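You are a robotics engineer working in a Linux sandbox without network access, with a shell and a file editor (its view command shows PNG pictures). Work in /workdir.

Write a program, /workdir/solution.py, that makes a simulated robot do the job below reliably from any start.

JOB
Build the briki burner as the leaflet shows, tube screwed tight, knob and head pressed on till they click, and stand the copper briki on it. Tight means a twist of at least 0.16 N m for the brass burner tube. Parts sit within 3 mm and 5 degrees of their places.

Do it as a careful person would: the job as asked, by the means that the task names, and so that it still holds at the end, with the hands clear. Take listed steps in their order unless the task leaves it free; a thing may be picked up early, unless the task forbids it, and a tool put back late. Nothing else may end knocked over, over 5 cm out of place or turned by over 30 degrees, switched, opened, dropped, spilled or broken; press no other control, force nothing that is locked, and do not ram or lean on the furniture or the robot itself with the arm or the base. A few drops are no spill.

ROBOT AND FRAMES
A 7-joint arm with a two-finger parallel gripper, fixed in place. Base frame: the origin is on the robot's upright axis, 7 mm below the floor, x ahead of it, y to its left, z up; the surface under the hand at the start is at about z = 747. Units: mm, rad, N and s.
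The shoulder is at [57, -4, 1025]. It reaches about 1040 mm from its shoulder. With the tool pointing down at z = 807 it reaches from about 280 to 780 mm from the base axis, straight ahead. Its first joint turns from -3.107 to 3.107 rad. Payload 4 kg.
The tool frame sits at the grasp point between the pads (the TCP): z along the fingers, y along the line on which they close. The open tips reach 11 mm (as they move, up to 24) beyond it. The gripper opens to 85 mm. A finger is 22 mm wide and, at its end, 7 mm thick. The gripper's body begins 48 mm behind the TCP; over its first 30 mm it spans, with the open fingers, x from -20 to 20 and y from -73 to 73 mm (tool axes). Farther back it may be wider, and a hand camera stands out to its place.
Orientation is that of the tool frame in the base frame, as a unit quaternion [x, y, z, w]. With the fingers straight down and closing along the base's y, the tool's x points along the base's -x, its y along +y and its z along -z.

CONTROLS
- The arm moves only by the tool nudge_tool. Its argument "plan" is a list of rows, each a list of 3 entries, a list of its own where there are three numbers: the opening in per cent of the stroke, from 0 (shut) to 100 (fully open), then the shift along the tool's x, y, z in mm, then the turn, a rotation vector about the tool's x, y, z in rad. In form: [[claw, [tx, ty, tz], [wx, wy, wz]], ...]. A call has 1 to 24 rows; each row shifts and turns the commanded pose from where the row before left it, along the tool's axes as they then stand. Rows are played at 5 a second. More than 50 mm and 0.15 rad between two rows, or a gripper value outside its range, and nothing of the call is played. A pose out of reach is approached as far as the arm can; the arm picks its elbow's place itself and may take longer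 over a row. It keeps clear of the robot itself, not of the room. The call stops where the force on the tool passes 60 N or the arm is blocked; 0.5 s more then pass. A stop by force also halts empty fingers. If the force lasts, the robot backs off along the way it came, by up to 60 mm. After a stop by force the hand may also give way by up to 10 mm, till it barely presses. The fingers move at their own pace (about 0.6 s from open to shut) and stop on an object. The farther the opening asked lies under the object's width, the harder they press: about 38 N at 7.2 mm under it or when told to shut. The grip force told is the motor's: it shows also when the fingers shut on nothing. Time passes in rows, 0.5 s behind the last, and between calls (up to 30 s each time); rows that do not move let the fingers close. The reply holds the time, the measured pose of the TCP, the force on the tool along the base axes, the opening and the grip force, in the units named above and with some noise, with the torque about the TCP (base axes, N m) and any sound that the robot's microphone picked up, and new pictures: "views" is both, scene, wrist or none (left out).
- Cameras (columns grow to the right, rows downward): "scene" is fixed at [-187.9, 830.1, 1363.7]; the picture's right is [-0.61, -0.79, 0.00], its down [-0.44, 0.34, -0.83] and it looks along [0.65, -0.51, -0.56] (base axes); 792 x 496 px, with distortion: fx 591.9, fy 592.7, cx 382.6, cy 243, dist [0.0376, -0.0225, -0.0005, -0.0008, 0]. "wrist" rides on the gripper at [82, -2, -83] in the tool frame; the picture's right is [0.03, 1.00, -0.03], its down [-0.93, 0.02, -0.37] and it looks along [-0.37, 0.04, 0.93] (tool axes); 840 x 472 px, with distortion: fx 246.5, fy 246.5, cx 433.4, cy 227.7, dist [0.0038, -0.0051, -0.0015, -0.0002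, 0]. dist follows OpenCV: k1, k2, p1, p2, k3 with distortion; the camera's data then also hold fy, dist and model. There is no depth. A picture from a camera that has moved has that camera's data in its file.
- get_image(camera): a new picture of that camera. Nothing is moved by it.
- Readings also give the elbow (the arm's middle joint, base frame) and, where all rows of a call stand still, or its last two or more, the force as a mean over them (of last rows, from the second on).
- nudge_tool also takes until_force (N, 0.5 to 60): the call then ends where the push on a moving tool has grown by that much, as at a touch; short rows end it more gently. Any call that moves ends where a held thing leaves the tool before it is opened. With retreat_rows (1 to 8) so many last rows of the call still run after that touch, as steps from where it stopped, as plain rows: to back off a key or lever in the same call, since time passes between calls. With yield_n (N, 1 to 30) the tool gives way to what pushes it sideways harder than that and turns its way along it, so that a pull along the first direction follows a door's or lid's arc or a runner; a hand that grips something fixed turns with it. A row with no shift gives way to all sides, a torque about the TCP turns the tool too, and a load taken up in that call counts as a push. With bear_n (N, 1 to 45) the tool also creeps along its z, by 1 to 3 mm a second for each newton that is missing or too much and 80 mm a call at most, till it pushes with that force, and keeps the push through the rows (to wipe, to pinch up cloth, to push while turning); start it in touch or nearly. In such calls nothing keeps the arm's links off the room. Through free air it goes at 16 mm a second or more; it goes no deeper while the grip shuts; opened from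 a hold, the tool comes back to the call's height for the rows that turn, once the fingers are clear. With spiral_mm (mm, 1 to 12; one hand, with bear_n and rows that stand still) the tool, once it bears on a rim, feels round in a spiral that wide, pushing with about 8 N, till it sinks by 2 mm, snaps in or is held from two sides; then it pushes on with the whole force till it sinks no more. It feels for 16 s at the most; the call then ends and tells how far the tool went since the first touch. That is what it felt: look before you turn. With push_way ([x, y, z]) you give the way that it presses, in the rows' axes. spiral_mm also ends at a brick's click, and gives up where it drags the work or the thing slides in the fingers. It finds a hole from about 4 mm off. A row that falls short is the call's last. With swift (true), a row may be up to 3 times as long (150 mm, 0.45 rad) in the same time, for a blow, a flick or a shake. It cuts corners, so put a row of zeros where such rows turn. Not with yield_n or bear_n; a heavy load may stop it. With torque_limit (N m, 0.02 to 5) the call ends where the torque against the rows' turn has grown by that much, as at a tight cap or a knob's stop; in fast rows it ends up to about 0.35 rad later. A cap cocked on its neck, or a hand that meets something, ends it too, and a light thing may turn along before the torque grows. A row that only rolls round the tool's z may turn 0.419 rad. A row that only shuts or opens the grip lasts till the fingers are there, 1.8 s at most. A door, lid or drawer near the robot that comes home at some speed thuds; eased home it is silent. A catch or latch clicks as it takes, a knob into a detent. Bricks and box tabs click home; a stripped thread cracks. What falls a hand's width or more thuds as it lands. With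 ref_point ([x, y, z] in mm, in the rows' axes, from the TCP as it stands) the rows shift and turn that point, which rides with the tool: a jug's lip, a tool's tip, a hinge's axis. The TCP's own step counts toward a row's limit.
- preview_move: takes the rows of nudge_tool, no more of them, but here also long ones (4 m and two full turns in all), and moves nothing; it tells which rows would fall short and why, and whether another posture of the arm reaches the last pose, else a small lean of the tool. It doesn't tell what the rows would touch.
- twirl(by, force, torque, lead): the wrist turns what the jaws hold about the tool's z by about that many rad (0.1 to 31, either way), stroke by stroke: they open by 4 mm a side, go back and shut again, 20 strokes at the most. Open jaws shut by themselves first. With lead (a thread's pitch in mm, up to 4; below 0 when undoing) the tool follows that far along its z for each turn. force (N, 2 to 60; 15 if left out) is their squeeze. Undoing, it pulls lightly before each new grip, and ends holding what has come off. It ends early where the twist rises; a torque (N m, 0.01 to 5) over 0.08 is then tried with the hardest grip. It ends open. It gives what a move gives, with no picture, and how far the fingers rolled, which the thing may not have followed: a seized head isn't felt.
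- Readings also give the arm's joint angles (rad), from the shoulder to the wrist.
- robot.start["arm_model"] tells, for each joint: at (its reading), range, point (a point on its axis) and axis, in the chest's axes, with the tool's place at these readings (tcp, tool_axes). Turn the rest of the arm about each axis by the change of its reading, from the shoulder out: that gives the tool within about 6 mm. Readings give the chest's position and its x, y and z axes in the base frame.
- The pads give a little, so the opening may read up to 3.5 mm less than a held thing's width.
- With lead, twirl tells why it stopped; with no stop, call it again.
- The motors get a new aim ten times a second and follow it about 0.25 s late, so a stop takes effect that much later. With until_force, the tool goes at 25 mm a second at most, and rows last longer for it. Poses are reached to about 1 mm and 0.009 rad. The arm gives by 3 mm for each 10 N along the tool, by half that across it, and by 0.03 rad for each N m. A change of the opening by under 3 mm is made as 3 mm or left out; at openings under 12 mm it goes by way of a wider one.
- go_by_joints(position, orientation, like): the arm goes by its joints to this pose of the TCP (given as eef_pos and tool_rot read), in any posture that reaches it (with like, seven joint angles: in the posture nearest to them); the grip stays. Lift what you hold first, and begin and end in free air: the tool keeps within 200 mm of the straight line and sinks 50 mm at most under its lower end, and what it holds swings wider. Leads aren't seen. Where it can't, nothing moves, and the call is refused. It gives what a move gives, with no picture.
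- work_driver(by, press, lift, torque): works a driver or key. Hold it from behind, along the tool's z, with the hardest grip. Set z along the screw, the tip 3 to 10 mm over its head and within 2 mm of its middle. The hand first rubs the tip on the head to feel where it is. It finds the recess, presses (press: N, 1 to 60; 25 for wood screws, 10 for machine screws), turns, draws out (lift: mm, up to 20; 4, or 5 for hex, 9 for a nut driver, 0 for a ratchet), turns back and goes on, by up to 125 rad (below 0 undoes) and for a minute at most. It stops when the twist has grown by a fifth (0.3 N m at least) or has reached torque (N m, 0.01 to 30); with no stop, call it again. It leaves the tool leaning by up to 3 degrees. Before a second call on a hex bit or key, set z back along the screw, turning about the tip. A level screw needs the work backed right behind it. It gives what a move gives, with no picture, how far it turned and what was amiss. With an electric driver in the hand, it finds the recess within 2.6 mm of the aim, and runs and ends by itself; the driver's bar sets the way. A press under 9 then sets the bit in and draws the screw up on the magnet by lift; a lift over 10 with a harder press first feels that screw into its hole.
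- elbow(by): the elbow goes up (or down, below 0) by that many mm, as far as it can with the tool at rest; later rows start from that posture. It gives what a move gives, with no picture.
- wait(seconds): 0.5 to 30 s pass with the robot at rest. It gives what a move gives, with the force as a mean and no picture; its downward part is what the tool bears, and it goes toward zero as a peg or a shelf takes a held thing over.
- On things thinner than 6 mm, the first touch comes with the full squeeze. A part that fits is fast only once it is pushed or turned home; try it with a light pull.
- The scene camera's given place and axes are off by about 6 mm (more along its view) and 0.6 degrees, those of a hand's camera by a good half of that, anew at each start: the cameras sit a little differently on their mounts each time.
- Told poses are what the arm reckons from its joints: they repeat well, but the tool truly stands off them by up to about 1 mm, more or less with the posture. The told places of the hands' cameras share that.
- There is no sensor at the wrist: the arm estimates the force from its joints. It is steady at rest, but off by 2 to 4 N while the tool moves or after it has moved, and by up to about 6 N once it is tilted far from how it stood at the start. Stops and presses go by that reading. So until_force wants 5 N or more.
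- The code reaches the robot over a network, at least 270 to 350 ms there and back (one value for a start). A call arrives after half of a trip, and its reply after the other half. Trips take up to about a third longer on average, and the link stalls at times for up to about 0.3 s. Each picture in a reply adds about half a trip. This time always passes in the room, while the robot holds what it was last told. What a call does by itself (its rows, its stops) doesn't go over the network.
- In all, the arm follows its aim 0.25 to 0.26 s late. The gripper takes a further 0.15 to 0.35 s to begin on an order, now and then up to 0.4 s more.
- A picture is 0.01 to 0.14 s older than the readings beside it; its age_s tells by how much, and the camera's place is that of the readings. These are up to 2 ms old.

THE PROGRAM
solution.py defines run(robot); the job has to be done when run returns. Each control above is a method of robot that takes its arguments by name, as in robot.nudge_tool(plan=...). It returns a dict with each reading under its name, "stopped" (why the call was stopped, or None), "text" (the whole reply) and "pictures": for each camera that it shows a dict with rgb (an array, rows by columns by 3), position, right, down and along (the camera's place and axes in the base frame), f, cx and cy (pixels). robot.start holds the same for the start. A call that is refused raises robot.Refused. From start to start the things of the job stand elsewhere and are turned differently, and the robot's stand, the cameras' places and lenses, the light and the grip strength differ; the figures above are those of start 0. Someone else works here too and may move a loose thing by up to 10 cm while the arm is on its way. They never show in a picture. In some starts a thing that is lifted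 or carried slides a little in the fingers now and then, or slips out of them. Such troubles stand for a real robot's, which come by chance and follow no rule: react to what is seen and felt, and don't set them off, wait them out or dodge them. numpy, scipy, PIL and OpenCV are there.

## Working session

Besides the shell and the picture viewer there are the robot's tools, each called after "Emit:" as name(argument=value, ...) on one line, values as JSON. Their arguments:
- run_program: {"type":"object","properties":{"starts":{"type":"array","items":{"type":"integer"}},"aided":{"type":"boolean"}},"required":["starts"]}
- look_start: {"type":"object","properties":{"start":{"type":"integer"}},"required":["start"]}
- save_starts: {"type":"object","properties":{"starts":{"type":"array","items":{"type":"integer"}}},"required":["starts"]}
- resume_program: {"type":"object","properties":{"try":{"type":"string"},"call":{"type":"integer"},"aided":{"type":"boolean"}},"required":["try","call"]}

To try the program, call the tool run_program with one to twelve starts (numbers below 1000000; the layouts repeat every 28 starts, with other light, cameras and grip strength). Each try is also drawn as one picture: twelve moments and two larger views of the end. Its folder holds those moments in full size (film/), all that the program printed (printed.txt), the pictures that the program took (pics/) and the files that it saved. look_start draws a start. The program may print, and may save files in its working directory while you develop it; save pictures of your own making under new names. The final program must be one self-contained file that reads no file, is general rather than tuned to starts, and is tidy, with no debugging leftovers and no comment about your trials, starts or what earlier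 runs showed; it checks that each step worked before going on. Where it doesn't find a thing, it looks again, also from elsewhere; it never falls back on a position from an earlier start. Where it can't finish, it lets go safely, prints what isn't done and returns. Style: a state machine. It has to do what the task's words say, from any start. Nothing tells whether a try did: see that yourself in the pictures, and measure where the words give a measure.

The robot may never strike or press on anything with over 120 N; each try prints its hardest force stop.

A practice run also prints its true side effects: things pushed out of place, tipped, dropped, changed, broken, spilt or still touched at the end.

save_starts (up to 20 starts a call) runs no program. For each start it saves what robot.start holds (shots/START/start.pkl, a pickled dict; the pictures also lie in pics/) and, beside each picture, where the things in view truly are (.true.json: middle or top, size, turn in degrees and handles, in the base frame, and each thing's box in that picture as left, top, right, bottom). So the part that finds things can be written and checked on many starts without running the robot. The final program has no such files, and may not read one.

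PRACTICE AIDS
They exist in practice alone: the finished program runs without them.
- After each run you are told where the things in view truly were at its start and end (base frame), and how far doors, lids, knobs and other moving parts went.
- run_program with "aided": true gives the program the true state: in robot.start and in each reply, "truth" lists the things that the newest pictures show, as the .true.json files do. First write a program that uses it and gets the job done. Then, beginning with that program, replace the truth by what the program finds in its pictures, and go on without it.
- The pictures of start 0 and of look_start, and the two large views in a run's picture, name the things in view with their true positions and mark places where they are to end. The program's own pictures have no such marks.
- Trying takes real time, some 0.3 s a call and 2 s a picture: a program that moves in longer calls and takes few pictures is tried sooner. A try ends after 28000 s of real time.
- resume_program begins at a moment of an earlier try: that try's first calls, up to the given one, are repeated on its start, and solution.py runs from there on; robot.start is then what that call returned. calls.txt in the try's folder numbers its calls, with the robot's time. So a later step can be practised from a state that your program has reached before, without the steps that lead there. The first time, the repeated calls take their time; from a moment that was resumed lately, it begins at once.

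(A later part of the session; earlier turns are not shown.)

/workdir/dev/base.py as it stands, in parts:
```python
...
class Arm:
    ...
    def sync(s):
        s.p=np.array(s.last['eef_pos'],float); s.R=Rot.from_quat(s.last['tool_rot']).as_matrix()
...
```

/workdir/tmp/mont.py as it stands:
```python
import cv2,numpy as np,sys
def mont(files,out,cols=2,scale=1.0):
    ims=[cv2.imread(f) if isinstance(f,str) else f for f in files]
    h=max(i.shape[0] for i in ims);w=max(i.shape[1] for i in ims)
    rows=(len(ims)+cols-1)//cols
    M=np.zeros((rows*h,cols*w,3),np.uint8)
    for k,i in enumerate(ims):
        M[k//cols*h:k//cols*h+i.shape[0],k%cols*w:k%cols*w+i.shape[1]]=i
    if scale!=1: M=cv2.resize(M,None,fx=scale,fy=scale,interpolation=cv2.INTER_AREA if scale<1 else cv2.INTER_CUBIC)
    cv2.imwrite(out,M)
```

```bash
cd /workdir/runs/004_start0; ls . pics; tail -n +2 printed.txt | cut -c1-220 | head -70; cat calls.txt | head -5; cd /workdir; python3 -c "
import json,pickle,numpy as np
for i in (0,28,56,1,29,57,1000,1001):
    d=json.load(open(f'shots/{i}/pics/000_scene.true.json'))['things']
    s=pickle.load(open(f'shots/{i}/start.pkl','rb'))
    print(i,s['eef_pos'],s['pictures']['scene']['position'],s['pictures']['scene']['f'],s['pictures']['wrist']['f'],s['pictures']['wrist']['position']-s['eef_pos'],s['pictures']['wrist']['along'])
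    print('   ','; '.join('%s %d,%d,%d y%d t%d'%(t['name'].split()[-1],*t['centre'],t['yaw'],t['tilt'])+(' s%d'%t['size'][0] if 'tank' in t['name'] else '') for t in d[:9]))
"
```

```text
.:
calls.txt
film
film.png
pics
printed.txt
solution.py

pics:
000_scene.json
000_scene.png
000_wrist.json
000_wrist.png
001_wrist.json
001_wrist.png
002_wrist.json
002_wrist.png
004_wrist.json
004_wrist.png
005_wrist.json
005_wrist.png
006_wrist.json
006_wrist.png
008_wrist.json
008_wrist.png
009_wrist.json
009_wrist.png
011_wrist.json
011_wrist.png
014_wrist.json
014_wrist.png
017_wrist.json
017_wrist.png
021_wrist.json
021_wrist.png
024_wrist.json
024_wrist.png
028_wrist.json
028_wrist.png
030_wrist.json
030_wrist.png
034_wrist.json
034_wrist.png
038_wrist.json
038_wrist.png
042_wrist.json
042_wrist.png
045_wrist.json
045_wrist.png
049_wrist.json
049_wrist.png
051_wrist.json
051_wrist.png
054_scene.json
054_scene.png
054_wrist.json
054_wrist.png
055_wrist.json
055_wrist.png
look t 3.1 p [484.0, 476.4, 1023.0] F [-0.7, 0.5, 0.4] T [0.23, -0.12, 0.11] w 85.2 0.0 q [0.653, 0.984, -0.899, 0.536, 0.735, 1.782, 2.768] stop None
  err [-0.3   0.52  0.  ] [-0.0032  0.0031 -0.0021]
time: 3.1
eef_pos: [484.0, 476.4, 1023.0]
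tool_rot: [-0.342, 0.94, -0.001, 0.002]
force: [-0.7, 0.5, 0.4]
mean force: [-0.95, 0.69, 0.54]
wrist_torque: [0.23, -0.12, 0.11]
grip_width: 85.2
grip_force: 0.0
joint angles: [0.653, 0.984, -0.899, 0.536, 0.735, 1.782, 2.768]
elbow: [341.1, 204.9, 1262.0]
joints allow a turn about the tool's z of: [6.109, -0.349]
chest position: [0.1, 0.2, 1025.0]
chest axes: [[1.0, 0.0001, 0.0], [-0.0001, 1.0, 0.0], [0.0, 0.0, 1.0]]
look t 5.3 p [468.5, 462.8, 868.0] F [-0.7, 0.4, 0.8] T [0.0, -0.19, 0.11] w 85.2 0.0 q [0.499, 1.051, -0.909, 1.04, 0.771, 1.361, 2.573] stop None
  err [-0.5 -0.2  0. ] [ 0.0026 -0.0012 -0.0021]
look t 8.2 p [469.1, 462.4, 868.0] F [-1.4, 0.3, -0.6] T [0.1, -0.23, 0.16] w 85.2 0.1 q [0.429, 1.429, -1.794, 1.035, 1.56, 1.833, 3.06] stop None
  err [ 0.1 -0.6  0. ] [ 0.0015 -0.0013 -0.2977]
look t 9.5 p [469.0, 462.6, 868.3] F [-1.5, 0.3, -0.5] T [0.1, -0.23, 0.17] w 85.2 0.1 q [0.429, 1.429, -1.792, 1.035, 1.559, 1.833, 3.06] stop None
  err [ 0.  -0.4  0.3] [ 0.      0.     -1.2977]
look t 10.8 p [469.0, 462.6, 868.2] F [-1.5, 0.2, -0.5] T [0.11, -0.25, 0.13] w 85.2 0.0 q [0.429, 1.429, -1.792, 1.035, 1.559, 1.833, 3.06] stop None
  err [ 0.  -0.4  0.2] [-0.     -0.     -2.2977]
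look t 14.5 p [489.3, 461.1, 868.1] F [0.8, 0.8, -0.7] T [-0.03, 0.06, 0.08] w 85.2 0.0 q [0.421, 1.374, -1.663, 0.974, 1.463, 1.756, 1.628] stop None
  err [ 32.07 -18.07   0.1 ] [-0.0033  0.0045 -2.3   ]
look t 18.7 p [473.6, 476.5, 853.7] F [-0.5, 0.3, -0.2] T [0.03, -0.07, 0.19] w 85.2 0.0 q [0.995, 1.435, -1.197, 0.056, 1.525, 2.033, 0.929] stop None
  err [19.72 26.23  1.81] [-1.0403 -0.142  -1.683 ]
look t 21.4 p [489.9, 445.0, 970.9] F [-1.0, 0.9, 1.2] T [-0.1, -0.19, 0.06] w 85.2 0.0 q [0.353, 1.162, -1.534, 0.86, 1.107, 1.728, 0.585] stop None
  err [ 20.9 -18.   -2.1] [ 0.0934 -0.1452 -1.9838]
 t 23.8 p [556.4, 492.2, 956.0] F [-0.9, 1.3, 1.6] T [-0.07, -0.09, 0.06] w 85.2 0.1 q [0.705, 1.253, -1.382, 0.061, 1.216, 1.857, 1.045] stop None
look t 26.0 p [544.8, 503.5, 815.3] F [0.2, -0.8, 0.5] T [0.18, 0.06, -0.03] w 85.2 0.1 q [0.503, 1.4, -1.391, 0.593, 1.197, 1.555, 0.768] stop None
  err [191.98 -37.72   6.3 ] [ 0.0985 -0.1383 -1.9823]
 t 29.4 p [555.6, 492.6, 956.4] F [0.5, -0.1, -1.1] T [0.29, 0.02, 0.0] w 85.2 0.1 q [0.724, 1.257, -1.412, 0.019, 1.257, 1.869, 2.567] stop None
look t 31.6 p [548.7, 509.5, 816.7] F [-0.7, 1.2, -0.2] T [-0.07, -0.15, 0.11] w 85.2 0.0 q [0.538, 1.424, -1.466, 0.515, 1.274, 1.595, 2.297] stop None
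  err [202.64 -32.54   7.7 ] [ 0.147   0.0849 -1.9832]
 t 33.7 p [555.6, 492.4, 956.3] F [-0.7, -0.7, 1.0] T [0.07, -0.05, 0.04] w 85.2 0.1 q [0.719, 1.257, -1.391, 0.028, 1.232, 1.868, 2.562] stop None
 t 36.7 p [579.8, 440.5, 947.9] F [-0.1, 0.7, -0.2] T [-0.11, -0.03, -0.03] w 85.2 0.1 q [0.476, 1.239, -1.45, 0.391, 1.185, 1.799, 0.942] stop None
look t 38.8 p [566.7, 452.5, 803.4] F [-2.2, -3.3, 12.2] T [-0.09, 0.39, 0.32] w 86.4 3.0 q [0.379, 1.415, -1.421, 0.703, 1.218, 1.548, 0.789] stop None
  err [ 175.88 -131.72    6.4 ] [ 0.0874 -0.1497 -1.9765]
 t 42.0 p [579.2, 441.8, 947.9] F [0.4, -0.7, -1.2] T [0.18, 0.01, -0.01] w 85.2 0.0 q [0.48, 1.248, -1.494, 0.386, 1.227, 1.81, 2.44] stop None
look t 44.0 p [579.7, 459.5, 829.1] F [8.1, -1.1, 39.6] T [-0.58, -0.09, 0.25] w 74.9 0.1 q [0.407, 1.401, -1.492, 0.646, 1.3, 1.59, 2.295] stop None
  err [ 195.64 -125.54   32.1 ] [ 0.1122  0.1001 -1.986 ]
 t 45.9 p [579.3, 440.9, 947.9] F [-0.6, -0.3, 0.1] T [0.16, -0.18, 0.02] w 85.2 0.1 q [0.471, 1.25, -1.518, 0.405, 1.248, 1.808, 2.426] stop None
 t 47.4 p [578.5, 470.3, 951.3] F [-0.1, 1.7, 1.7] T [-0.12, -0.06, 0.02] w 85.2 0.1 q [0.674, 1.265, -1.464, 0.031, 1.304, 1.861, 2.382] stop None
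look t 49.7 p [571.4, 485.2, 822.7] F [4.3, 0.1, 33.8] T [-2.26, 0.12, 0.43] w 85.7 0.9 q [0.552, 1.419, -1.457, 0.417, 1.306, 1.655, 2.157] stop None
  err [369.58 -14.02  28.7 ] [ 0.088  -0.0505 -0.7074]
 t 52.2 p [574.7, 477.6, 888.8] F [0.2, 0.7, 0.0] T [0.06, 0.05, 0.05] w 85.2 0.1 q [0.534, 1.374, -1.726, 0.394, 1.499, 1.77, 3.065] stop None
look t 54.4 p [570.9, 496.5, 760.2] F [2.5, -5.4, 33.4] T [-1.53, -0.05, 0.06] w 86.9 3.4 q [0.545, 1.548, -1.669, 0.473, 1.552, 1.604, 3.0] stop None
  err [375.84  -3.54 -33.8 ] [ 0.0758  0.0823 -1.3216]
 t 56.2 p [574.7, 477.4, 889.1] F [-0.8, 0.6, -1.3] T [0.23, -0.2, 0.01] w 85.2 0.1 q [0.532, 1.374, -1.73, 0.398, 1.503, 1.77, 3.063] stop None
 t 59.3 p [482.5, 398.3, 886.8] F [-0.6, 0.0, 0.5] T [0.11, -0.19, 0.1] w 85.2 0.1 q [0.171, 1.319, -1.656, 1.218, 1.264, 1.634, 1.1] stop None
look t 60.9 p [478.2, 406.2, 805.1] F [0.2, 0.1, 1.6] T [-0.02, -0.19, -0.02] w 85.7 1.2 q [0.171, 1.442, -1.599, 1.293, 1.361, 1.525, 1.059] stop stopped in row 4: the force on the tool passed its limit at 95 N (the rea
  err [222.38  15.98   8.1 ] [ 0.1283 -0.0815 -1.3107]
 t 66.3 p [250.7, 385.8, 950.1] F [0.5, 0.5, 0.8] T [0.13, 0.04, 0.06] w 85.2 0.0 q [0.48, 1.384, -2.089, 1.679, 1.295, 2.049, 3.061] stop None
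look t 67.9 p [249.5, 390.5, 877.7] F [-0.4, 0.1, 1.4] T [0.01, 0.08, 0.02] w 85.2 0.0 q [0.456, 1.484, -1.97, 1.775, 1.388, 1.937, 3.061] stop None
  err [ 0.44 -0.54  0.7 ] [0.0063 0.0035 0.0036]
 t 69.5 p [250.7, 385.9, 950.4] F [-0.8, 1.0, 0.1] T [0.09, -0.07, 0.0] w 85.2 0.1 q [0.48, 1.384, -2.089, 1.681, 1.295, 2.047, 3.06] stop None
 t 72.5 p [317.4, 340.3, 950.6] F [-1.0, 2.1, 0.0] T [-0.21, -0.15, 0.04] w 85.2 0.1 q [0.157, 1.051, -1.693, 1.686, 1.038, 1.621, 1.958] stop None
look t 74.2 p [321.0, 343.0, 889.3] F [-0.2, 0.1, 0.1] T [0.02, -0.07, 0.18] w 85.2 0.2 q [0.168, 1.143, -1.62, 1.768, 1.141, 1.536, 1.908] stop None
  err [ 0.18 -0.22  0.3 ] [-0.0012 -0.0026  0.0049]
 t 77.5 p [315.4, 339.7, 942.9] F [0.4, 1.4, -0.4] T [-0.04, -0.01, 0.03] w 85.2 0.0 q [0.291, 1.4, -2.093, 1.712, 1.299, 2.051, 3.056] stop None
look t 79.2 p [313.1, 343.7, 881.9] F [-0.7, 0.2, 0.5] T [0.09, -0.17, 0.06] w 85.2 0.0 q [0.264, 1.464, -1.967, 1.798, 1.367, 1.929, 3.051] stop None
  err [-0.96 -0.34 -7.1 ] [ 0.      0.     -0.1712]
 t 80.6 p [315.5, 339.8, 943.9] F [-0.3, 0.5, -1.2] T [0.0, -0.05, -0.08] w 85.2 0.1 q [0.29, 1.396, -2.091, 1.712, 1.297, 2.047, 3.056] stop None
 t 83.7 p [581.2, 368.2, 942.9] F [-0.4, 0.6, -0.8] T [0.0, -0.12, 0.04] w 85.2 0.1 q [0.288, 1.229, -1.564, 0.763, 1.323, 1.819, 2.594] stop None
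look t 85.3 p [585.2, 370.9, 877.4] F [-0.6, 0.1, 1.2] T [0.02, -0.1, 0.08] w 85.2 0.0 q [0.248, 1.325, -1.564, 0.878, 1.375, 1.721, 2.536] stop None
  err [  7.38 -44.32  -6.6 ] [ 0.0019  0.0007 -0.1678]
 t 87.5 p [583.8, 369.4, 899.9] F [-0.1, 0.1, -0.8] T [-0.02, 0.15, 0.05] w 85.2 0.1 q [0.269, 1.37, -1.775, 0.853, 1.553, 1.855, 3.056] stop None
look t 89.2 p [586.0, 373.6, 834.0] F [-0.9, 1.5, -0.4] T [-0.16, -0.09, -0.02] w 85.2 0.1 q [0.243, 1.442, -1.681, 0.923, 1.536, 1.737, 3.023] stop None
  err [ 14.94 -42.44 -50.  ] [-2.8000e-03 -9.0000e-04 -1.1411e+00]
1 3.1 s nudge_tool
2 5.3 s nudge_tool
3 8.2 s nudge_tool
4 9.5 s nudge_tool
5 10.8 s nudge_tool
0 [456.1, 56.5, 1088.4] [-187.9  830.1 1363.7] 591.9 246.5 [-82.2  -2.4  81.9] [ 0.3712  0.0352 -0.9279]
    tank 469,463,785 y-52 t0 s153; shield 198,496,756 y-61 t0; support 535,336,804 y-27 t3; support 554,374,804 y-27 t3; support 574,412,804 y-27 t3; briki 317,340,803 y-100 t0; knob 252,387,757 y-21 t0; tube 349,538,760 y141 t98; head 387,581,757 y62 t0
28 [536.4, 86.5, 1022.4] [-554.1  489.7 1653.6] 665.6 255.3 [-77.2   1.8  85.2] [ 0.4605 -0.0211 -0.8874]
    tank 469,463,785 y-52 t0 s153; shield 198,496,756 y-61 t0; support 535,336,804 y-27 t3; support 554,374,804 y-27 t3; support 574,412,804 y-27 t3; briki 317,340,803 y-100 t0; knob 252,387,757 y-21 t0; tube 349,538,760 y141 t98; head 387,581,757 y62 t0
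56 [330.7, 319.4, 1107.5] [ 418.6 -232.3 1465.3] 679.0 243.8 [-77.4   4.6  83.5] [ 0.4099  0.0665 -0.9097]
    tank 469,463,785 y-52 t0 s153; shield 198,496,756 y-61 t0; support 535,336,804 y-27 t3; support 554,374,804 y-27 t3; support 574,412,804 y-27 t3; briki 317,340,803 y-100 t0; knob 252,387,757 y-21 t0; tube 349,538,760 y141 t98; head 387,581,757 y62 t0
1 [541.3, 45.6, 1000.4] [ -53.5  466.8 1514.7] 665.6 248.0 [-79.7   0.1  78.6] [ 0.4519  0.0505 -0.8907]
    tank 495,357,768 y-21 t0 s132; shield 461,621,742 y-132 t0; support 640,158,784 y-9 t3; support 645,194,784 y-9 t3; support 651,231,784 y-9 t3; briki 847,307,783 y-98 t0; knob 495,522,744 y-3 t0; tube 610,432,746 y-96 t98; head 536,200,744 y-139 t0
29 [449.1, 306.3, 1046.1] [-367.2  667.4 1632.2] 699.6 294.5 [-76.2   1.9  81.7] [ 0.3577  0.0515 -0.9324]
    tank 495,357,768 y-21 t0 s132; shield 461,621,742 y-132 t0; support 640,158,784 y-9 t3; support 645,194,784 y-9 t3; support 651,231,784 y-9 t3; briki 847,307,783 y-98 t0; knob 495,522,744 y-3 t0; tube 610,431,746 y-96 t98; head 536,200,744 y-139 t0
57 [301.8, 359.6, 1070.8] [1053.3 -213.1 1338.7] 678.8 249.0 [-75.1   3.7  81. ] [ 0.434   0.0559 -0.8992]
    tank 495,357,768 y-21 t0 s132; shield 461,621,742 y-132 t0; support 640,158,784 y-9 t3; support 645,194,784 y-9 t3; support 651,231,784 y-9 t3; briki 847,307,783 y-98 t0; knob 495,522,744 y-3 t0; tube 610,431,746 y-96 t98; head 536,200,744 y-139 t0
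1000 [469.4, 274.3, 1027.2] [ 720.1 -138.7 1612.7] 685.8 253.9 [-79.9  -6.8  83.9] [ 0.4056  0.0501 -0.9127]
    tank 562,449,772 y-68 t0 s150; shield 432,557,743 y59 t0; support 494,170,790 y-34 t3; support 518,205,790 y-34 t3; support 542,240,790 y-34 t3; briki 724,313,789 y-31 t0; knob 499,315,744 y-101 t0; tube 368,678,747 y71 t98; head 292,348,744 y-83 t0
1001 [241.6, 419.3, 1048.7] [ 699.  -569.6 1673.3] 685.8 228.4 [-85.8   4.1  85.2] [ 0.3667 -0.028  -0.9299]
    tank 542,403,771 y61 t0 s152; shield 431,263,742 y116 t0; support 445,160,790 y-46 t3; support 475,190,790 y-46 t3; support 506,219,790 y-46 t3; briki 665,254,788 y113 t0; knob 349,368,743 y-22 t0; tube 330,543,746 y-39 t98; head 427,558,743 y134 t0
```

View /workdir/runs/004_start0/film.png

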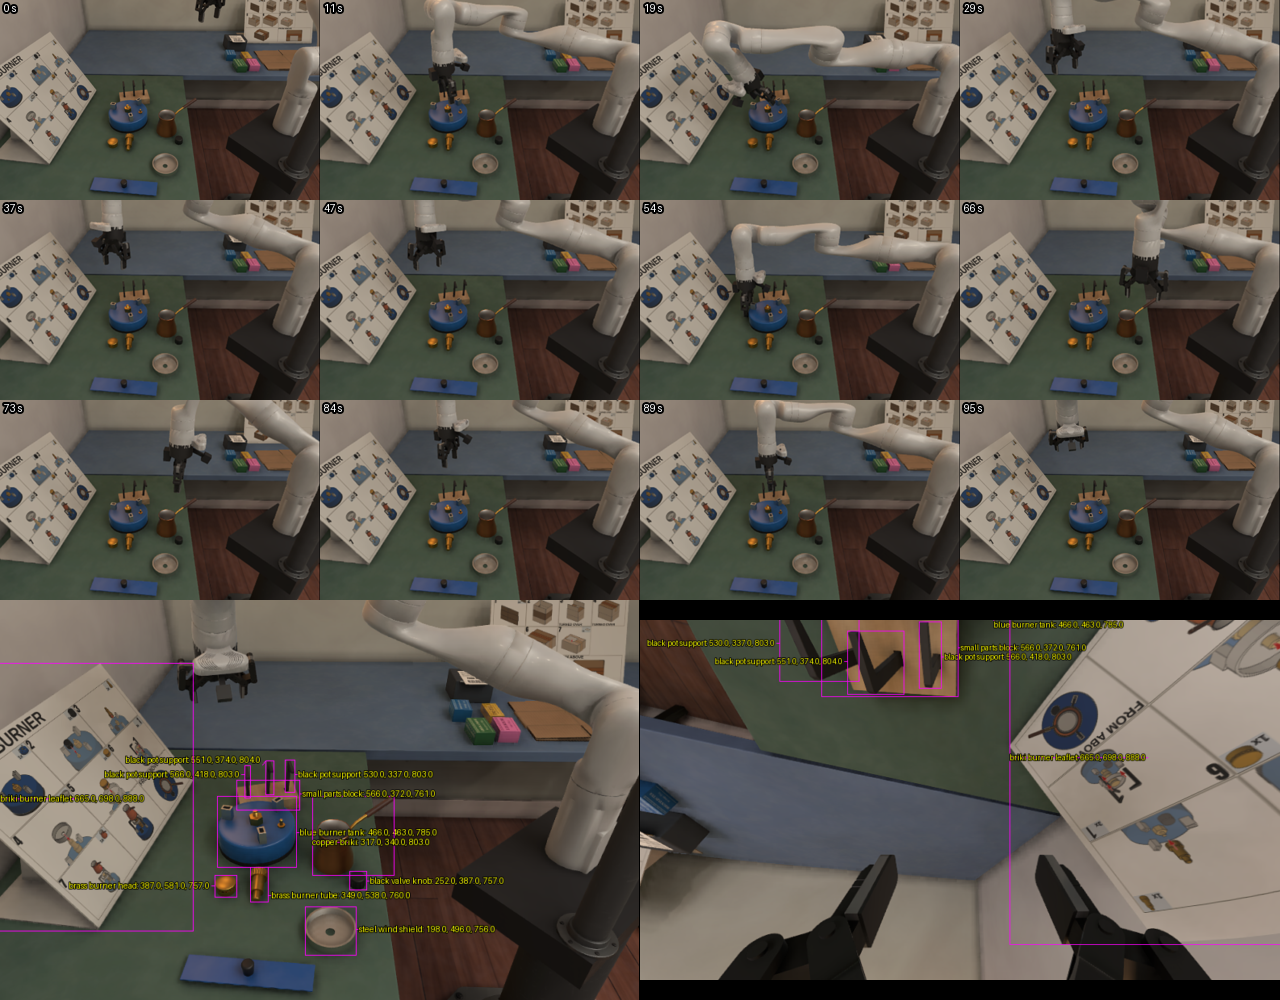

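```bash
cd /workdir/tmp; python3 -c "
from mont import *
d='../runs/004_start0/pics/'
mont([d+'%03d_wrist.png'%i for i in (1,2,4,38,42,49)],'a.jpg',2)
"; head -c 1500 ../runs/004_start0/printed.txt
```

```text
[{'name': 'blue burner tank', 'centre': [469.0, 463.0, 785.0], 'size': [153.0, 153.0, 76.0], 'yaw': -52.0, 'tilt': 0, 'foot_top_z': [747.0, 823.0]}, {'name': 'steel wind shield', 'centre': [198.0, 496.0, 756.0], 'size': [82.0, 82.0, 17.0], 'yaw': -61.0, 'tilt': 0, 'foot_top_z': [747.0, 764.0]}, {'name': 'black pot support', 'centre': [535.0, 336.0, 804.0], 'size': [43.0, 6.0, 98.0], 'yaw': -27.0, 'tilt': 3, 'foot_top_z': [754.0, 854.0]}, {'name': 'black pot support', 'centre': [554.0, 374.0, 804.0], 'size': [43.0, 6.0, 98.0], 'yaw': -27.0, 'tilt': 3, 'foot_top_z': [754.0, 854.0]}, {'name': 'black pot support', 'centre': [574.0, 412.0, 804.0], 'size': [43.0, 6.0, 98.0], 'yaw': -27.0, 'tilt': 3, 'foot_top_z': [754.0, 854.0]}, {'name': 'copper briki', 'centre': [317.0, 340.0, 803.0], 'size': [168.0, 79.0, 112.0], 'yaw': -100.0, 'tilt': 0, 'foot_top_z': [747.0, 859.0]}, {'name': 'black valve knob', 'centre': [252.0, 387.0, 757.0], 'size': [28.0, 28.0, 20.0], 'yaw': -21.0, 'tilt': 0, 'foot_top_z': [747.0, 767.0]}, {'name': 'brass burner tube', 'centre': [349.0, 538.0, 760.0], 'size': [31.0, 31.0, 61.0], 'yaw': 141.0, 'tilt': 98, 'foot_top_z': [741.0, 779.0]}, {'name': 'brass burner head', 'centre': [387.0, 581.0, 757.0], 'size': [37.0, 37.0, 20.0], 'yaw': 62.0, 'tilt': 0, 'foot_top_z': [747.0, 767.0]}]
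look t 3.1 p [484.0, 476.4, 1023.0] F [-0.7, 0.5, 0.4] T [0.23, -0.12, 0.11] w 85.2 0.0 q [0.653, 0.984, -0.899, 0.536, 0.735, 1.782, 2.768] stop None
  err [-0.3   0.52  0.  ] [-0.
```

View /workdir/tmp/a.jpg

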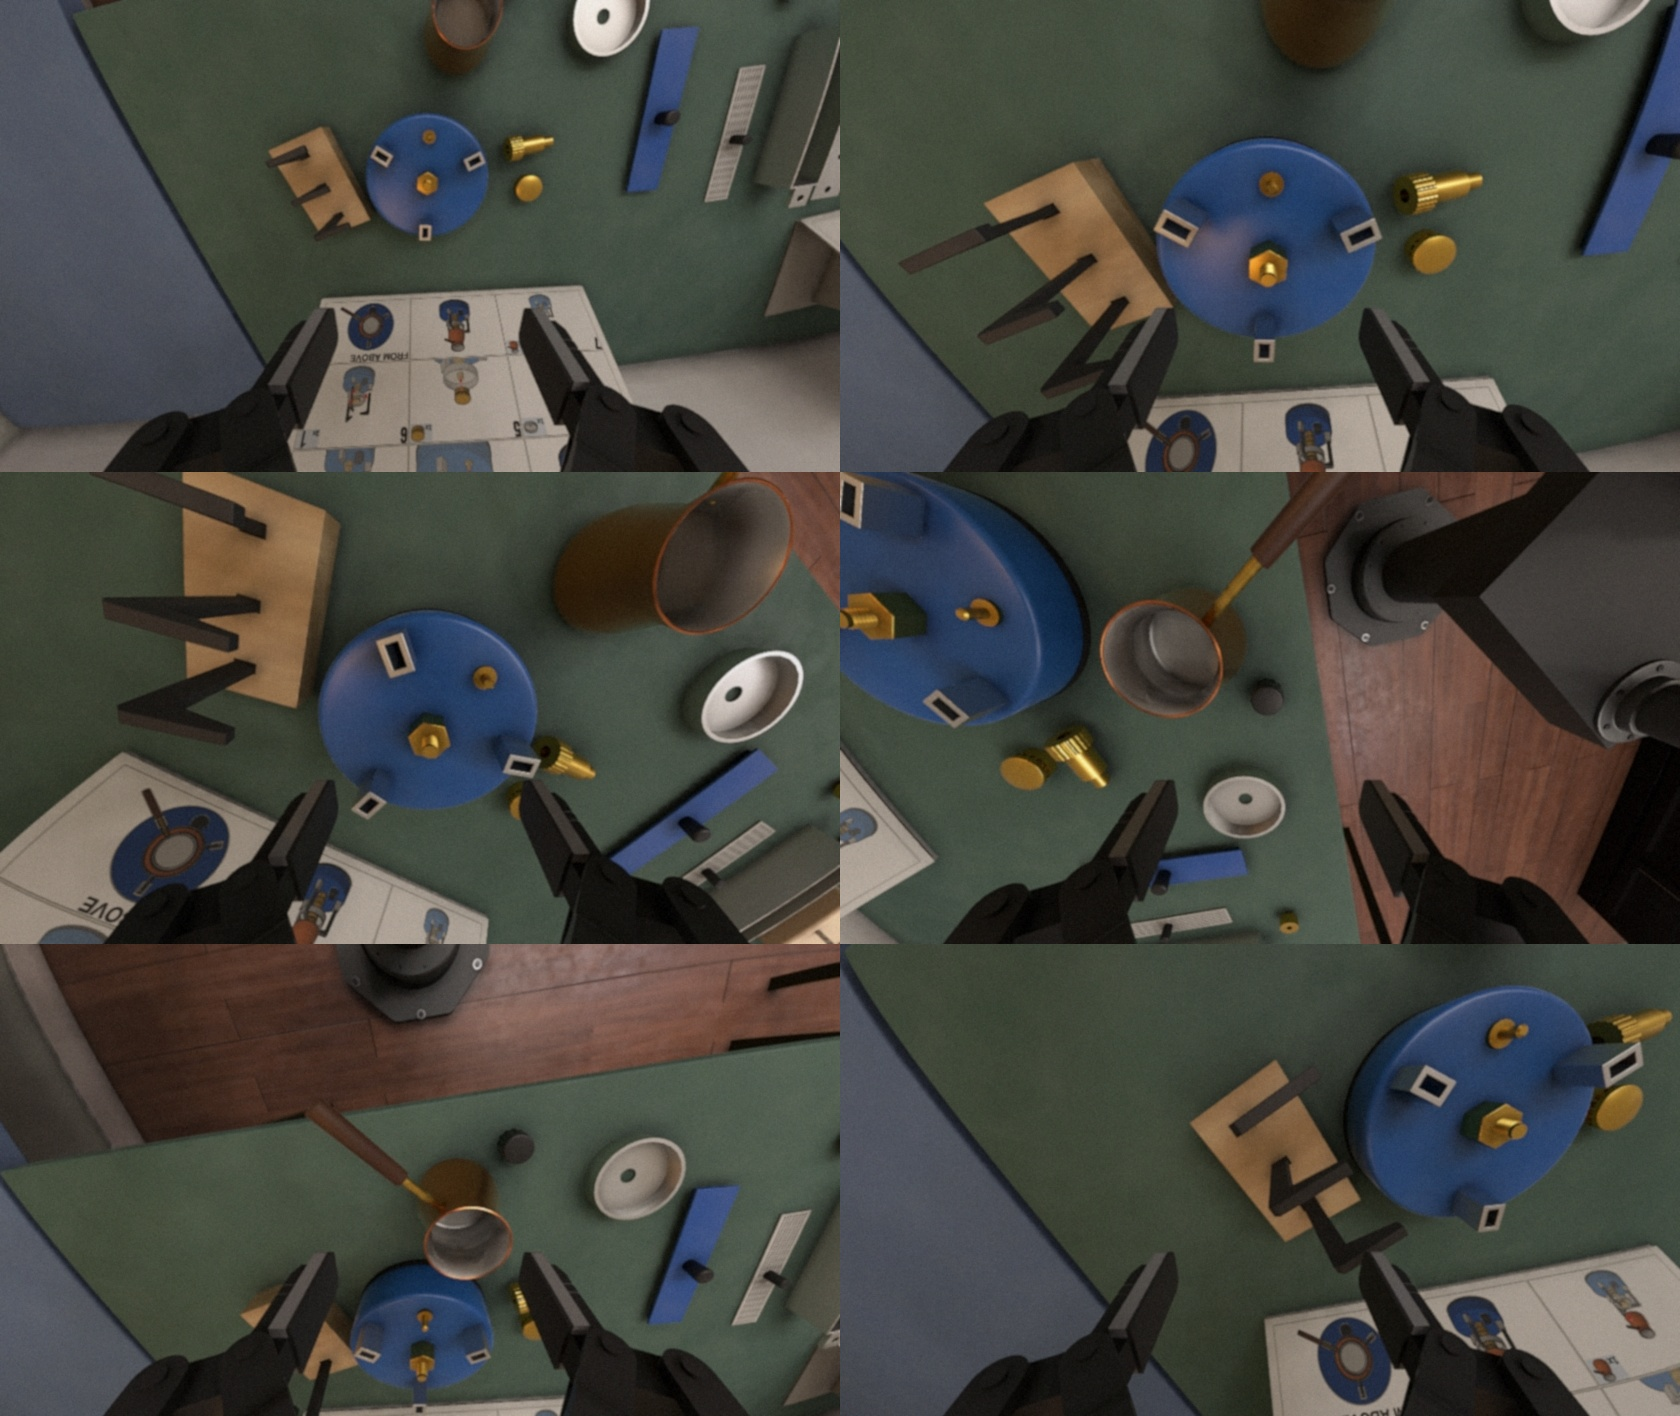

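```bash
cd /workdir
ls; cat runs/004_start0/pics/055_wrist.json; python3 -c "
import pickle,numpy as np
for i in (0,1,2,3,28):
    s=pickle.load(open(f'shots/{i}/start.pkl','rb'))
    print(s['joint angles'],s['chest position'],s['tool_rot'],s['arm_model']['point'][:2])
"
```

```text
dev
pics
runs
shots
solution.py
start0
tmp
{"position": [526.7, 468.4, 1032.1], "right": [0.3406, 0.9402, 0.0064], "down": [0.5928, -0.22, 0.7747], "along": [0.7298, -0.2601, -0.6323], "f": 246.5, "cx": 433.4, "cy": 227.7, "fy": 246.5, "dist": [0.0038, -0.0051, -0.0015, -0.0002, 0], "model": "radial", "age_s": 0.055}[-0.595, 0.38, -1.077, 1.457, 0.333, 1.501, 2.667] [0.1, 0.2, 1025.0] [0.001, 1.0, 0.0, 0.0] [[60.0, 0.0, -128.4], [57.0, -4.5, 0.0]]
[-0.438, 0.621, -0.935, 1.398, 0.499, 1.368, 2.637] [0.0, 0.0, 1024.6] [0.0, 1.0, 0.0, 0.0] [[60.0, 0.0, -128.4], [57.7, -4.9, 0.0]]
[1.04, 0.305, -0.017, 1.56, 0.007, 1.274, 2.084] [-0.1, -0.1, 1024.8] [0.0, 1.0, 0.0, 0.001] [[60.0, 0.0, -128.4], [64.6, -2.7, 0.0]]
[0.873, 0.316, -0.058, 1.595, 0.019, 1.232, 2.21] [0.0, -0.0, 1024.7] [0.0, 1.0, -0.001, 0.0] [[60.0, 0.0, -128.4], [64.1, -3.5, 0.0]]
[-0.356, 0.613, -0.963, 1.346, 0.497, 1.433, 2.557] [0.0, -0.2, 1024.8] [0.0, 1.0, 0.0, 0.0] [[60.0, 0.0, -128.4], [58.1, -5.0, 0.0]]
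```

```bash
cd /workdir; python3 -c "
import pickle,numpy as np
from scipy.spatial.transform import Rotation as Rot
np.set_printoptions(suppress=True,precision=3)
for i in (0,2):
    m=pickle.load(open(f'shots/{i}/start.pkl','rb'))['arm_model']
    P=np.array(m['point']+[m['tcp']]);A=np.array(m['axis']+m['tool_axes'])
    for j in range(7):
        R=Rot.from_rotvec(-A[j]*m['at'][j]).as_matrix()
        P[j+1:]=(P[j+1:]-P[j])@R.T+P[j];A[j+1:]=A[j+1:]@R.T
    print(P,A)
"
```

```text
[[  60.       0.    -128.4  ]
 [  60.041   -5.408   -0.   ]
 [  59.956  -11.76   210.387]
 [  60.02    -5.47   420.764]
 [  60.038    0.92   629.193]
 [  60.087    1.15   735.091]
 [  60.123    1.309  902.491]
 [  60.188    1.269 1044.591]] [[ 0.  0.  1.]
 [-0.  1.  0.]
 [-0. -0. -1.]
 [-0.  1.  0.]
 [-0.  0. -1.]
 [-0.  1.  0.]
 [ 0.  0. -1.]
 [-1. -0. -0.]
 [ 0. -1. -0.]
 [-0. -0.  1.]]
[[  60.       0.    -128.4  ]
 [  60.001   -5.334    0.   ]
 [  60.025  -11.787  210.343]
 [  59.987   -5.339  420.736]
 [  59.967    1.004  629.226]
 [  59.918    1.208  735.091]
 [  59.892    1.305  902.591]
 [  59.875    1.303 1044.591]] [[ 0.  0.  1.]
 [-0.  1.  0.]
 [ 0. -0. -1.]
 [-0.  1.  0.]
 [ 0. -0. -1.]
 [ 0.  1.  0.]
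 [-0.  0. -1.]
 [-1.  0.  0.]
 [-0. -1. -0.]
 [ 0. -0.  1.]]
```

```bash
cd /workdir/tmp; python3 -c "
from mont import *
ims=[]
for i in range(28):
    im=cv2.imread('../shots/%d/pics/000_wrist.png'%i); cv2.putText(im,str(i),(10,60),0,2,(0,255,255),3); ims.append(im)
mont(ims,'a.jpg',4,0.48)
"
```

```text
(no output)
```

View /workdir/tmp/a.jpg

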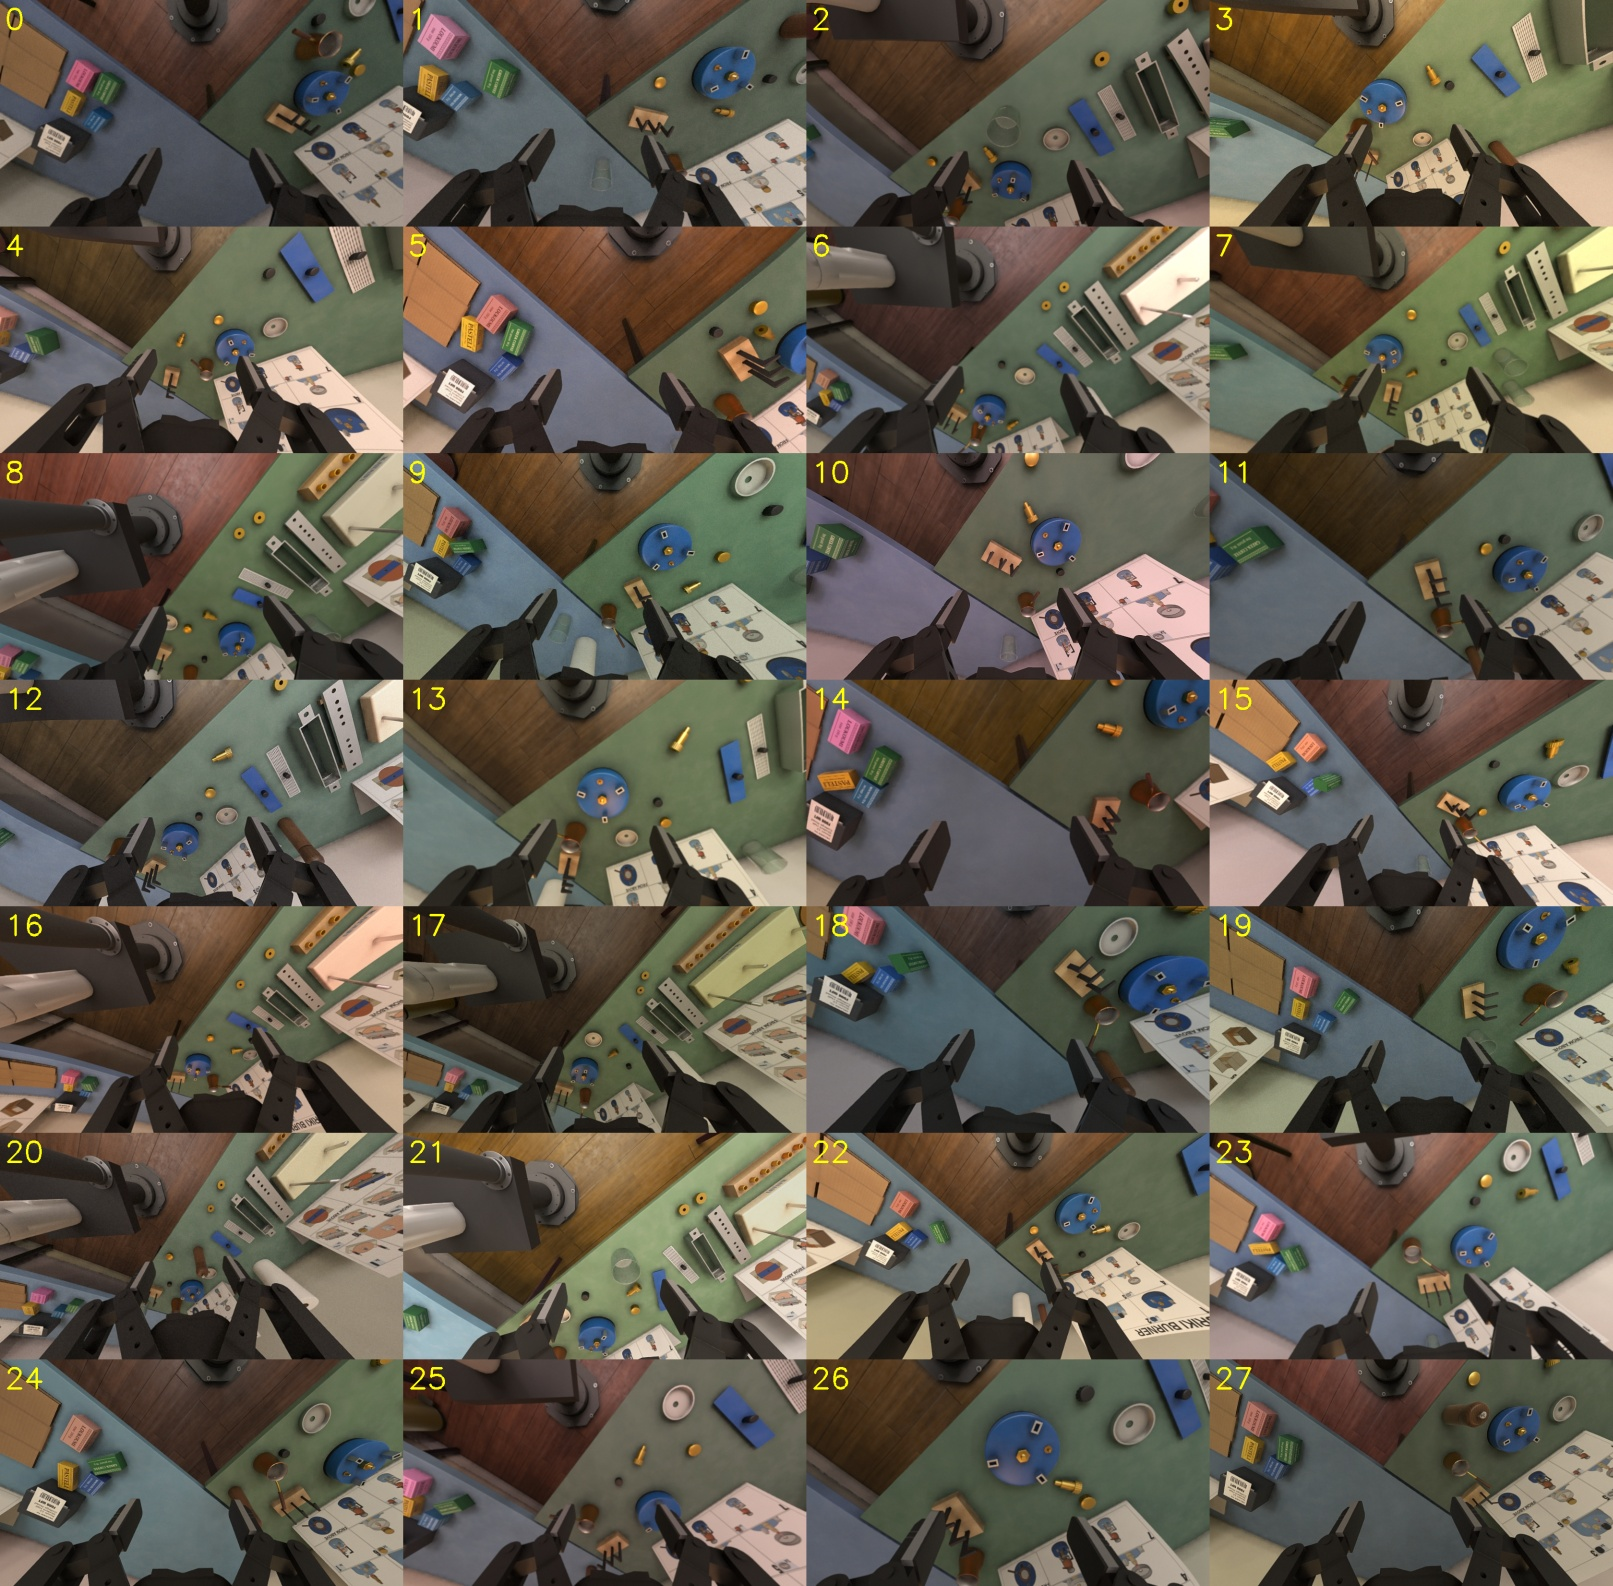

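```bash
cd /workdir; cat > dev/base.py <<'E'
import numpy as np, pickle, json
from scipy.spatial.transform import Rotation as Rot
np.set_printoptions(suppress=True,precision=3,linewidth=200)
def rv(v): return Rot.from_rotvec(v).as_matrix()
def rz(a):
    c,s=np.cos(a),np.sin(a); return np.array([[c,-s,0],[s,c,0],[0,0,1.]])
def ry(a):
    c,s=np.cos(a),np.sin(a); return np.array([[c,0,s],[0,1.,0],[-s,0,c]])
def rx(a):
    c,s=np.cos(a),np.sin(a); return np.array([[1.,0,0],[0,c,-s],[0,s,c]])
def wrap(a): return (a+np.pi)%(2*np.pi)-np.pi
def down(yaw):
    """fingers down; the camera stands out towards yaw"""
    return rz(yaw)@np.diag([1.,-1,-1])
S0=np.array([60,0,1025.]);L1,L2,L3=420.8,314.3,309.5
LO=np.array([-3.054,-2.199,-3.054,0.035,-3.054,-2.042,-3.054]);HI=np.array([3.054,2.199,3.054,2.53,3.054,2.042,3.054])
def ik(p,R,q3=0.,flip=False):
    W=p-L3*R[:,2]-S0
    c=(W@W-L1*L1-L2*L2)/(2*L1*L2)
    if abs(c)>1: return None
    q4=np.arccos(c)
    v=rz(-q3)@np.array([L2*np.sin(q4),12.9,L1+L2*c])-[0,11.8,0]
    rho=np.hypot(v[0],v[2])
    if abs(W[2])>rho: return None
    q2=np.arccos(W[2]/rho)-np.arctan2(v[0],v[2])
    u=ry(q2)@v
    q1=wrap(np.arctan2(W[1],W[0])-np.arctan2(u[1],u[0]))
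    M=(rz(q1)@ry(q2)@rz(-q3)@ry(q4)).T@R@rz(np.pi)
    q6=np.arccos(np.clip(M[2,2],-1,1)); q5=-np.arctan2(M[1,2],M[0,2]); q7=-np.arctan2(M[2,1],-M[2,0])
    if flip: q5,q6,q7=wrap(q5+np.pi),-q6,wrap(q7+np.pi)
    return np.array([q1,q2,q3,q4,q5,q6,q7])
def fk(q):
    R=rz(q[0])@ry(q[1]); p=S0+R@[0,-11.8,L1]; R=R@rz(-q[2])@ry(q[3]); p=p+R@[0,12.9,L2]
    R=R@rz(-q[4])@ry(q[5])@rz(-q[6])@rz(np.pi); return p+L3*R[:,2],R
def best(p,R):
    for q3 in (0,.3,-.3,.6,-.6,.9,-.9):
        q=ik(p,R,q3)
        if q is not None and (q>LO+.1).all() and (q<HI-.1).all(): return q
class Arm:
    def __init__(s,robot):
        s.r=robot; s.last=robot.start; s.claw=100.0 if robot.start['grip_width']>80 else 0.0
        s.sync(); s.log=[robot.start|{'tag':'start'}]
    def sync(s): s.p,s.R=s.meas()
    def meas(s): return np.array(s.last['eef_pos'],float), Rot.from_quat(s.last['tool_rot']).as_matrix()
    def note(s,r,tag=''):
        s.last=r
        print(tag,'t',r['time'],'p',r['eef_pos'],'F',r['force'],'T',r['wrist_torque'],'w',r['grip_width'],r['grip_force'],'q',np.round(r['joint angles'],2),'stop',r['stopped'])
        known=('time','eef_pos','tool_rot','force','wrist_torque','grip_','joint','elbow','chest','pictures','mean force')
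        for l in r['text'].split('\n'):
            if not l.startswith(known): print('    |',l)
        s.log.append(r|{'tag':tag})
        return r
    def rows(s,p,R,step=45,turn=0.14,n=None):
        w=Rot.from_matrix(s.R.T@R).as_rotvec(); d=p-s.p
        if n is None: n=int(max(1,np.ceil(np.linalg.norm(d)/step),np.ceil(np.linalg.norm(w)/turn)))
        out=[]
        for i in range(n):
            out.append([s.claw,(s.R.T@d/n).tolist(),(w/n).tolist()]); s.R=s.R@rv(w/n)
        s.p=np.array(p,float)
        return out
    def still(s,n): return [[s.claw,[0,0,0],[0,0,0]]]*n
    def err(s):
        pm,Rm=s.meas(); return pm-s.p,Rot.from_matrix(s.R.T@Rm).as_rotvec()
    def play(s,rows,tag='',**k):
        while rows:
            kk=dict(k)
            if len(rows)>24: kk.pop('views',None)
            r=s.note(s.r.nudge_tool(plan=rows[:24],**kk),tag); rows=rows[24:]
            if r['stopped']: break
        e,w=s.err(); print('      err',e,w)
        if r['stopped'] or np.linalg.norm(e)>3 or np.linalg.norm(w)>0.02: s.sync()
        return r
    def move(s,p,R=None,step=45,tag='',hold=0,**k):
        R=s.R if R is None else R
        return s.play(s.rows(np.array(p,float),R,step)+s.still(hold),tag,**k)
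    def jump(s,p,R,tag='jump'):
        p=np.array(p,float); q=best(p,R)
        if q is None: print('no ik',p); return False
        try: s.note(s.r.go_by_joints(position=p.tolist(),orientation=Rot.from_matrix(R).as_quat().tolist(),like=q.tolist()),tag)
        except s.r.Refused as e: print('refused',e); return False
        s.p,s.R=p,R; print('      want',q,'err',*s.err()); return True
    def grip(s,mm,tag='grip',**k):
        s.claw=float(np.clip(mm/85*100,0,100)); return s.play(s.still(1),tag,**k)
    def pic(s,cam='wrist',tag='pic'):
        r=s.r.get_image(camera=cam); s.log.append(s.last|r|{'tag':tag}); return r
    def dump(s): pickle.dump(s.log,open('log.pkl','wb'))
E
cat > dev/e1.py <<'E'
def run(robot):
    a=Arm(robot)
    try: go(a,robot)
    finally: a.dump()
def go(a,robot):
    T={t['name']:t for t in robot.start['truth']}
    def look(c,yaw,h,side=30,tilt=0,tag='look'):
        R=down(yaw)@ry(tilt)
        p=np.array(c,float)-R[:,2]*h-R[:,0]*side
        if best(p,R) is None: print('skip'); return
        a.move([a.p[0],a.p[1],max(a.p[2],940)])
        if not a.jump([p[0],p[1],max(p[2],940)],R): return
        a.move(p,R,hold=2,views='wrist',tag=tag)
    c=np.array(T['blue burner tank']['centre']); c[2]=T['blue burner tank']['foot_top_z'][1]
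    for y in (-1.8,-0.6,0.6,1.8,3.0):
        look(c,y,25,45,tag='tank')
    for y in (-1.8,2.3,3.0):
        look(c+[0,0,10],y,25,25,0.6,tag='tank')
    look(c,0.6,150,45,tag='tank')
    for n in ('brass burner tube','brass burner head','steel wind shield','black valve knob'):
        t=T[n]; c=np.array(t['centre']); c[2]=t['foot_top_z'][1]
        for y,tl in ((2.6,0),(0.7,0),(2.3,0.6)):
            look(c+[0,0,15 if tl else 0],y,30 if 'tube' not in n else 65,30,tl,tag=n)
    c=np.array([527,177,850.])
    for y,tl in ((-1,0),(2.1,0),(-2.0,0.5),(3.3,0.6)): look(c,y,30,30,tl,tag='support')
    c=np.array([725,213,856.])
    for y,tl in ((-1,0),(2.1,0),(-2.5,0.6),(2.9,0.4)): look(c,y,45,30,tl,tag='briki')
    for w in (60,40,20,6,0): a.grip(w,views='wrist')
    print(a.pic()['text'])
    print(robot.preview_move(plan=[[0,[0,0,-50],[0,0,0]],[0,[0,0,0],[0,0,2]],[0,[0,0,0],[0,0,-4]]])['text'])
E
cat dev/base.py dev/e1.py > solution.py; python3 -c "
exec(open('dev/base.py').read())
q=np.array([-0.595, 0.38, -1.077, 1.457, 0.333, 1.501, 2.667]);p,R=fk(q);print(p,R,ik(p,R,q[2]))"
```

```text
[ 456.314   57.192 1088.74 ] [[-1.     0.     0.   ]
 [ 0.     1.     0.001]
 [-0.     0.001 -1.   ]] [-0.616  0.355 -1.077  1.481  0.312  1.49   2.682]
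```

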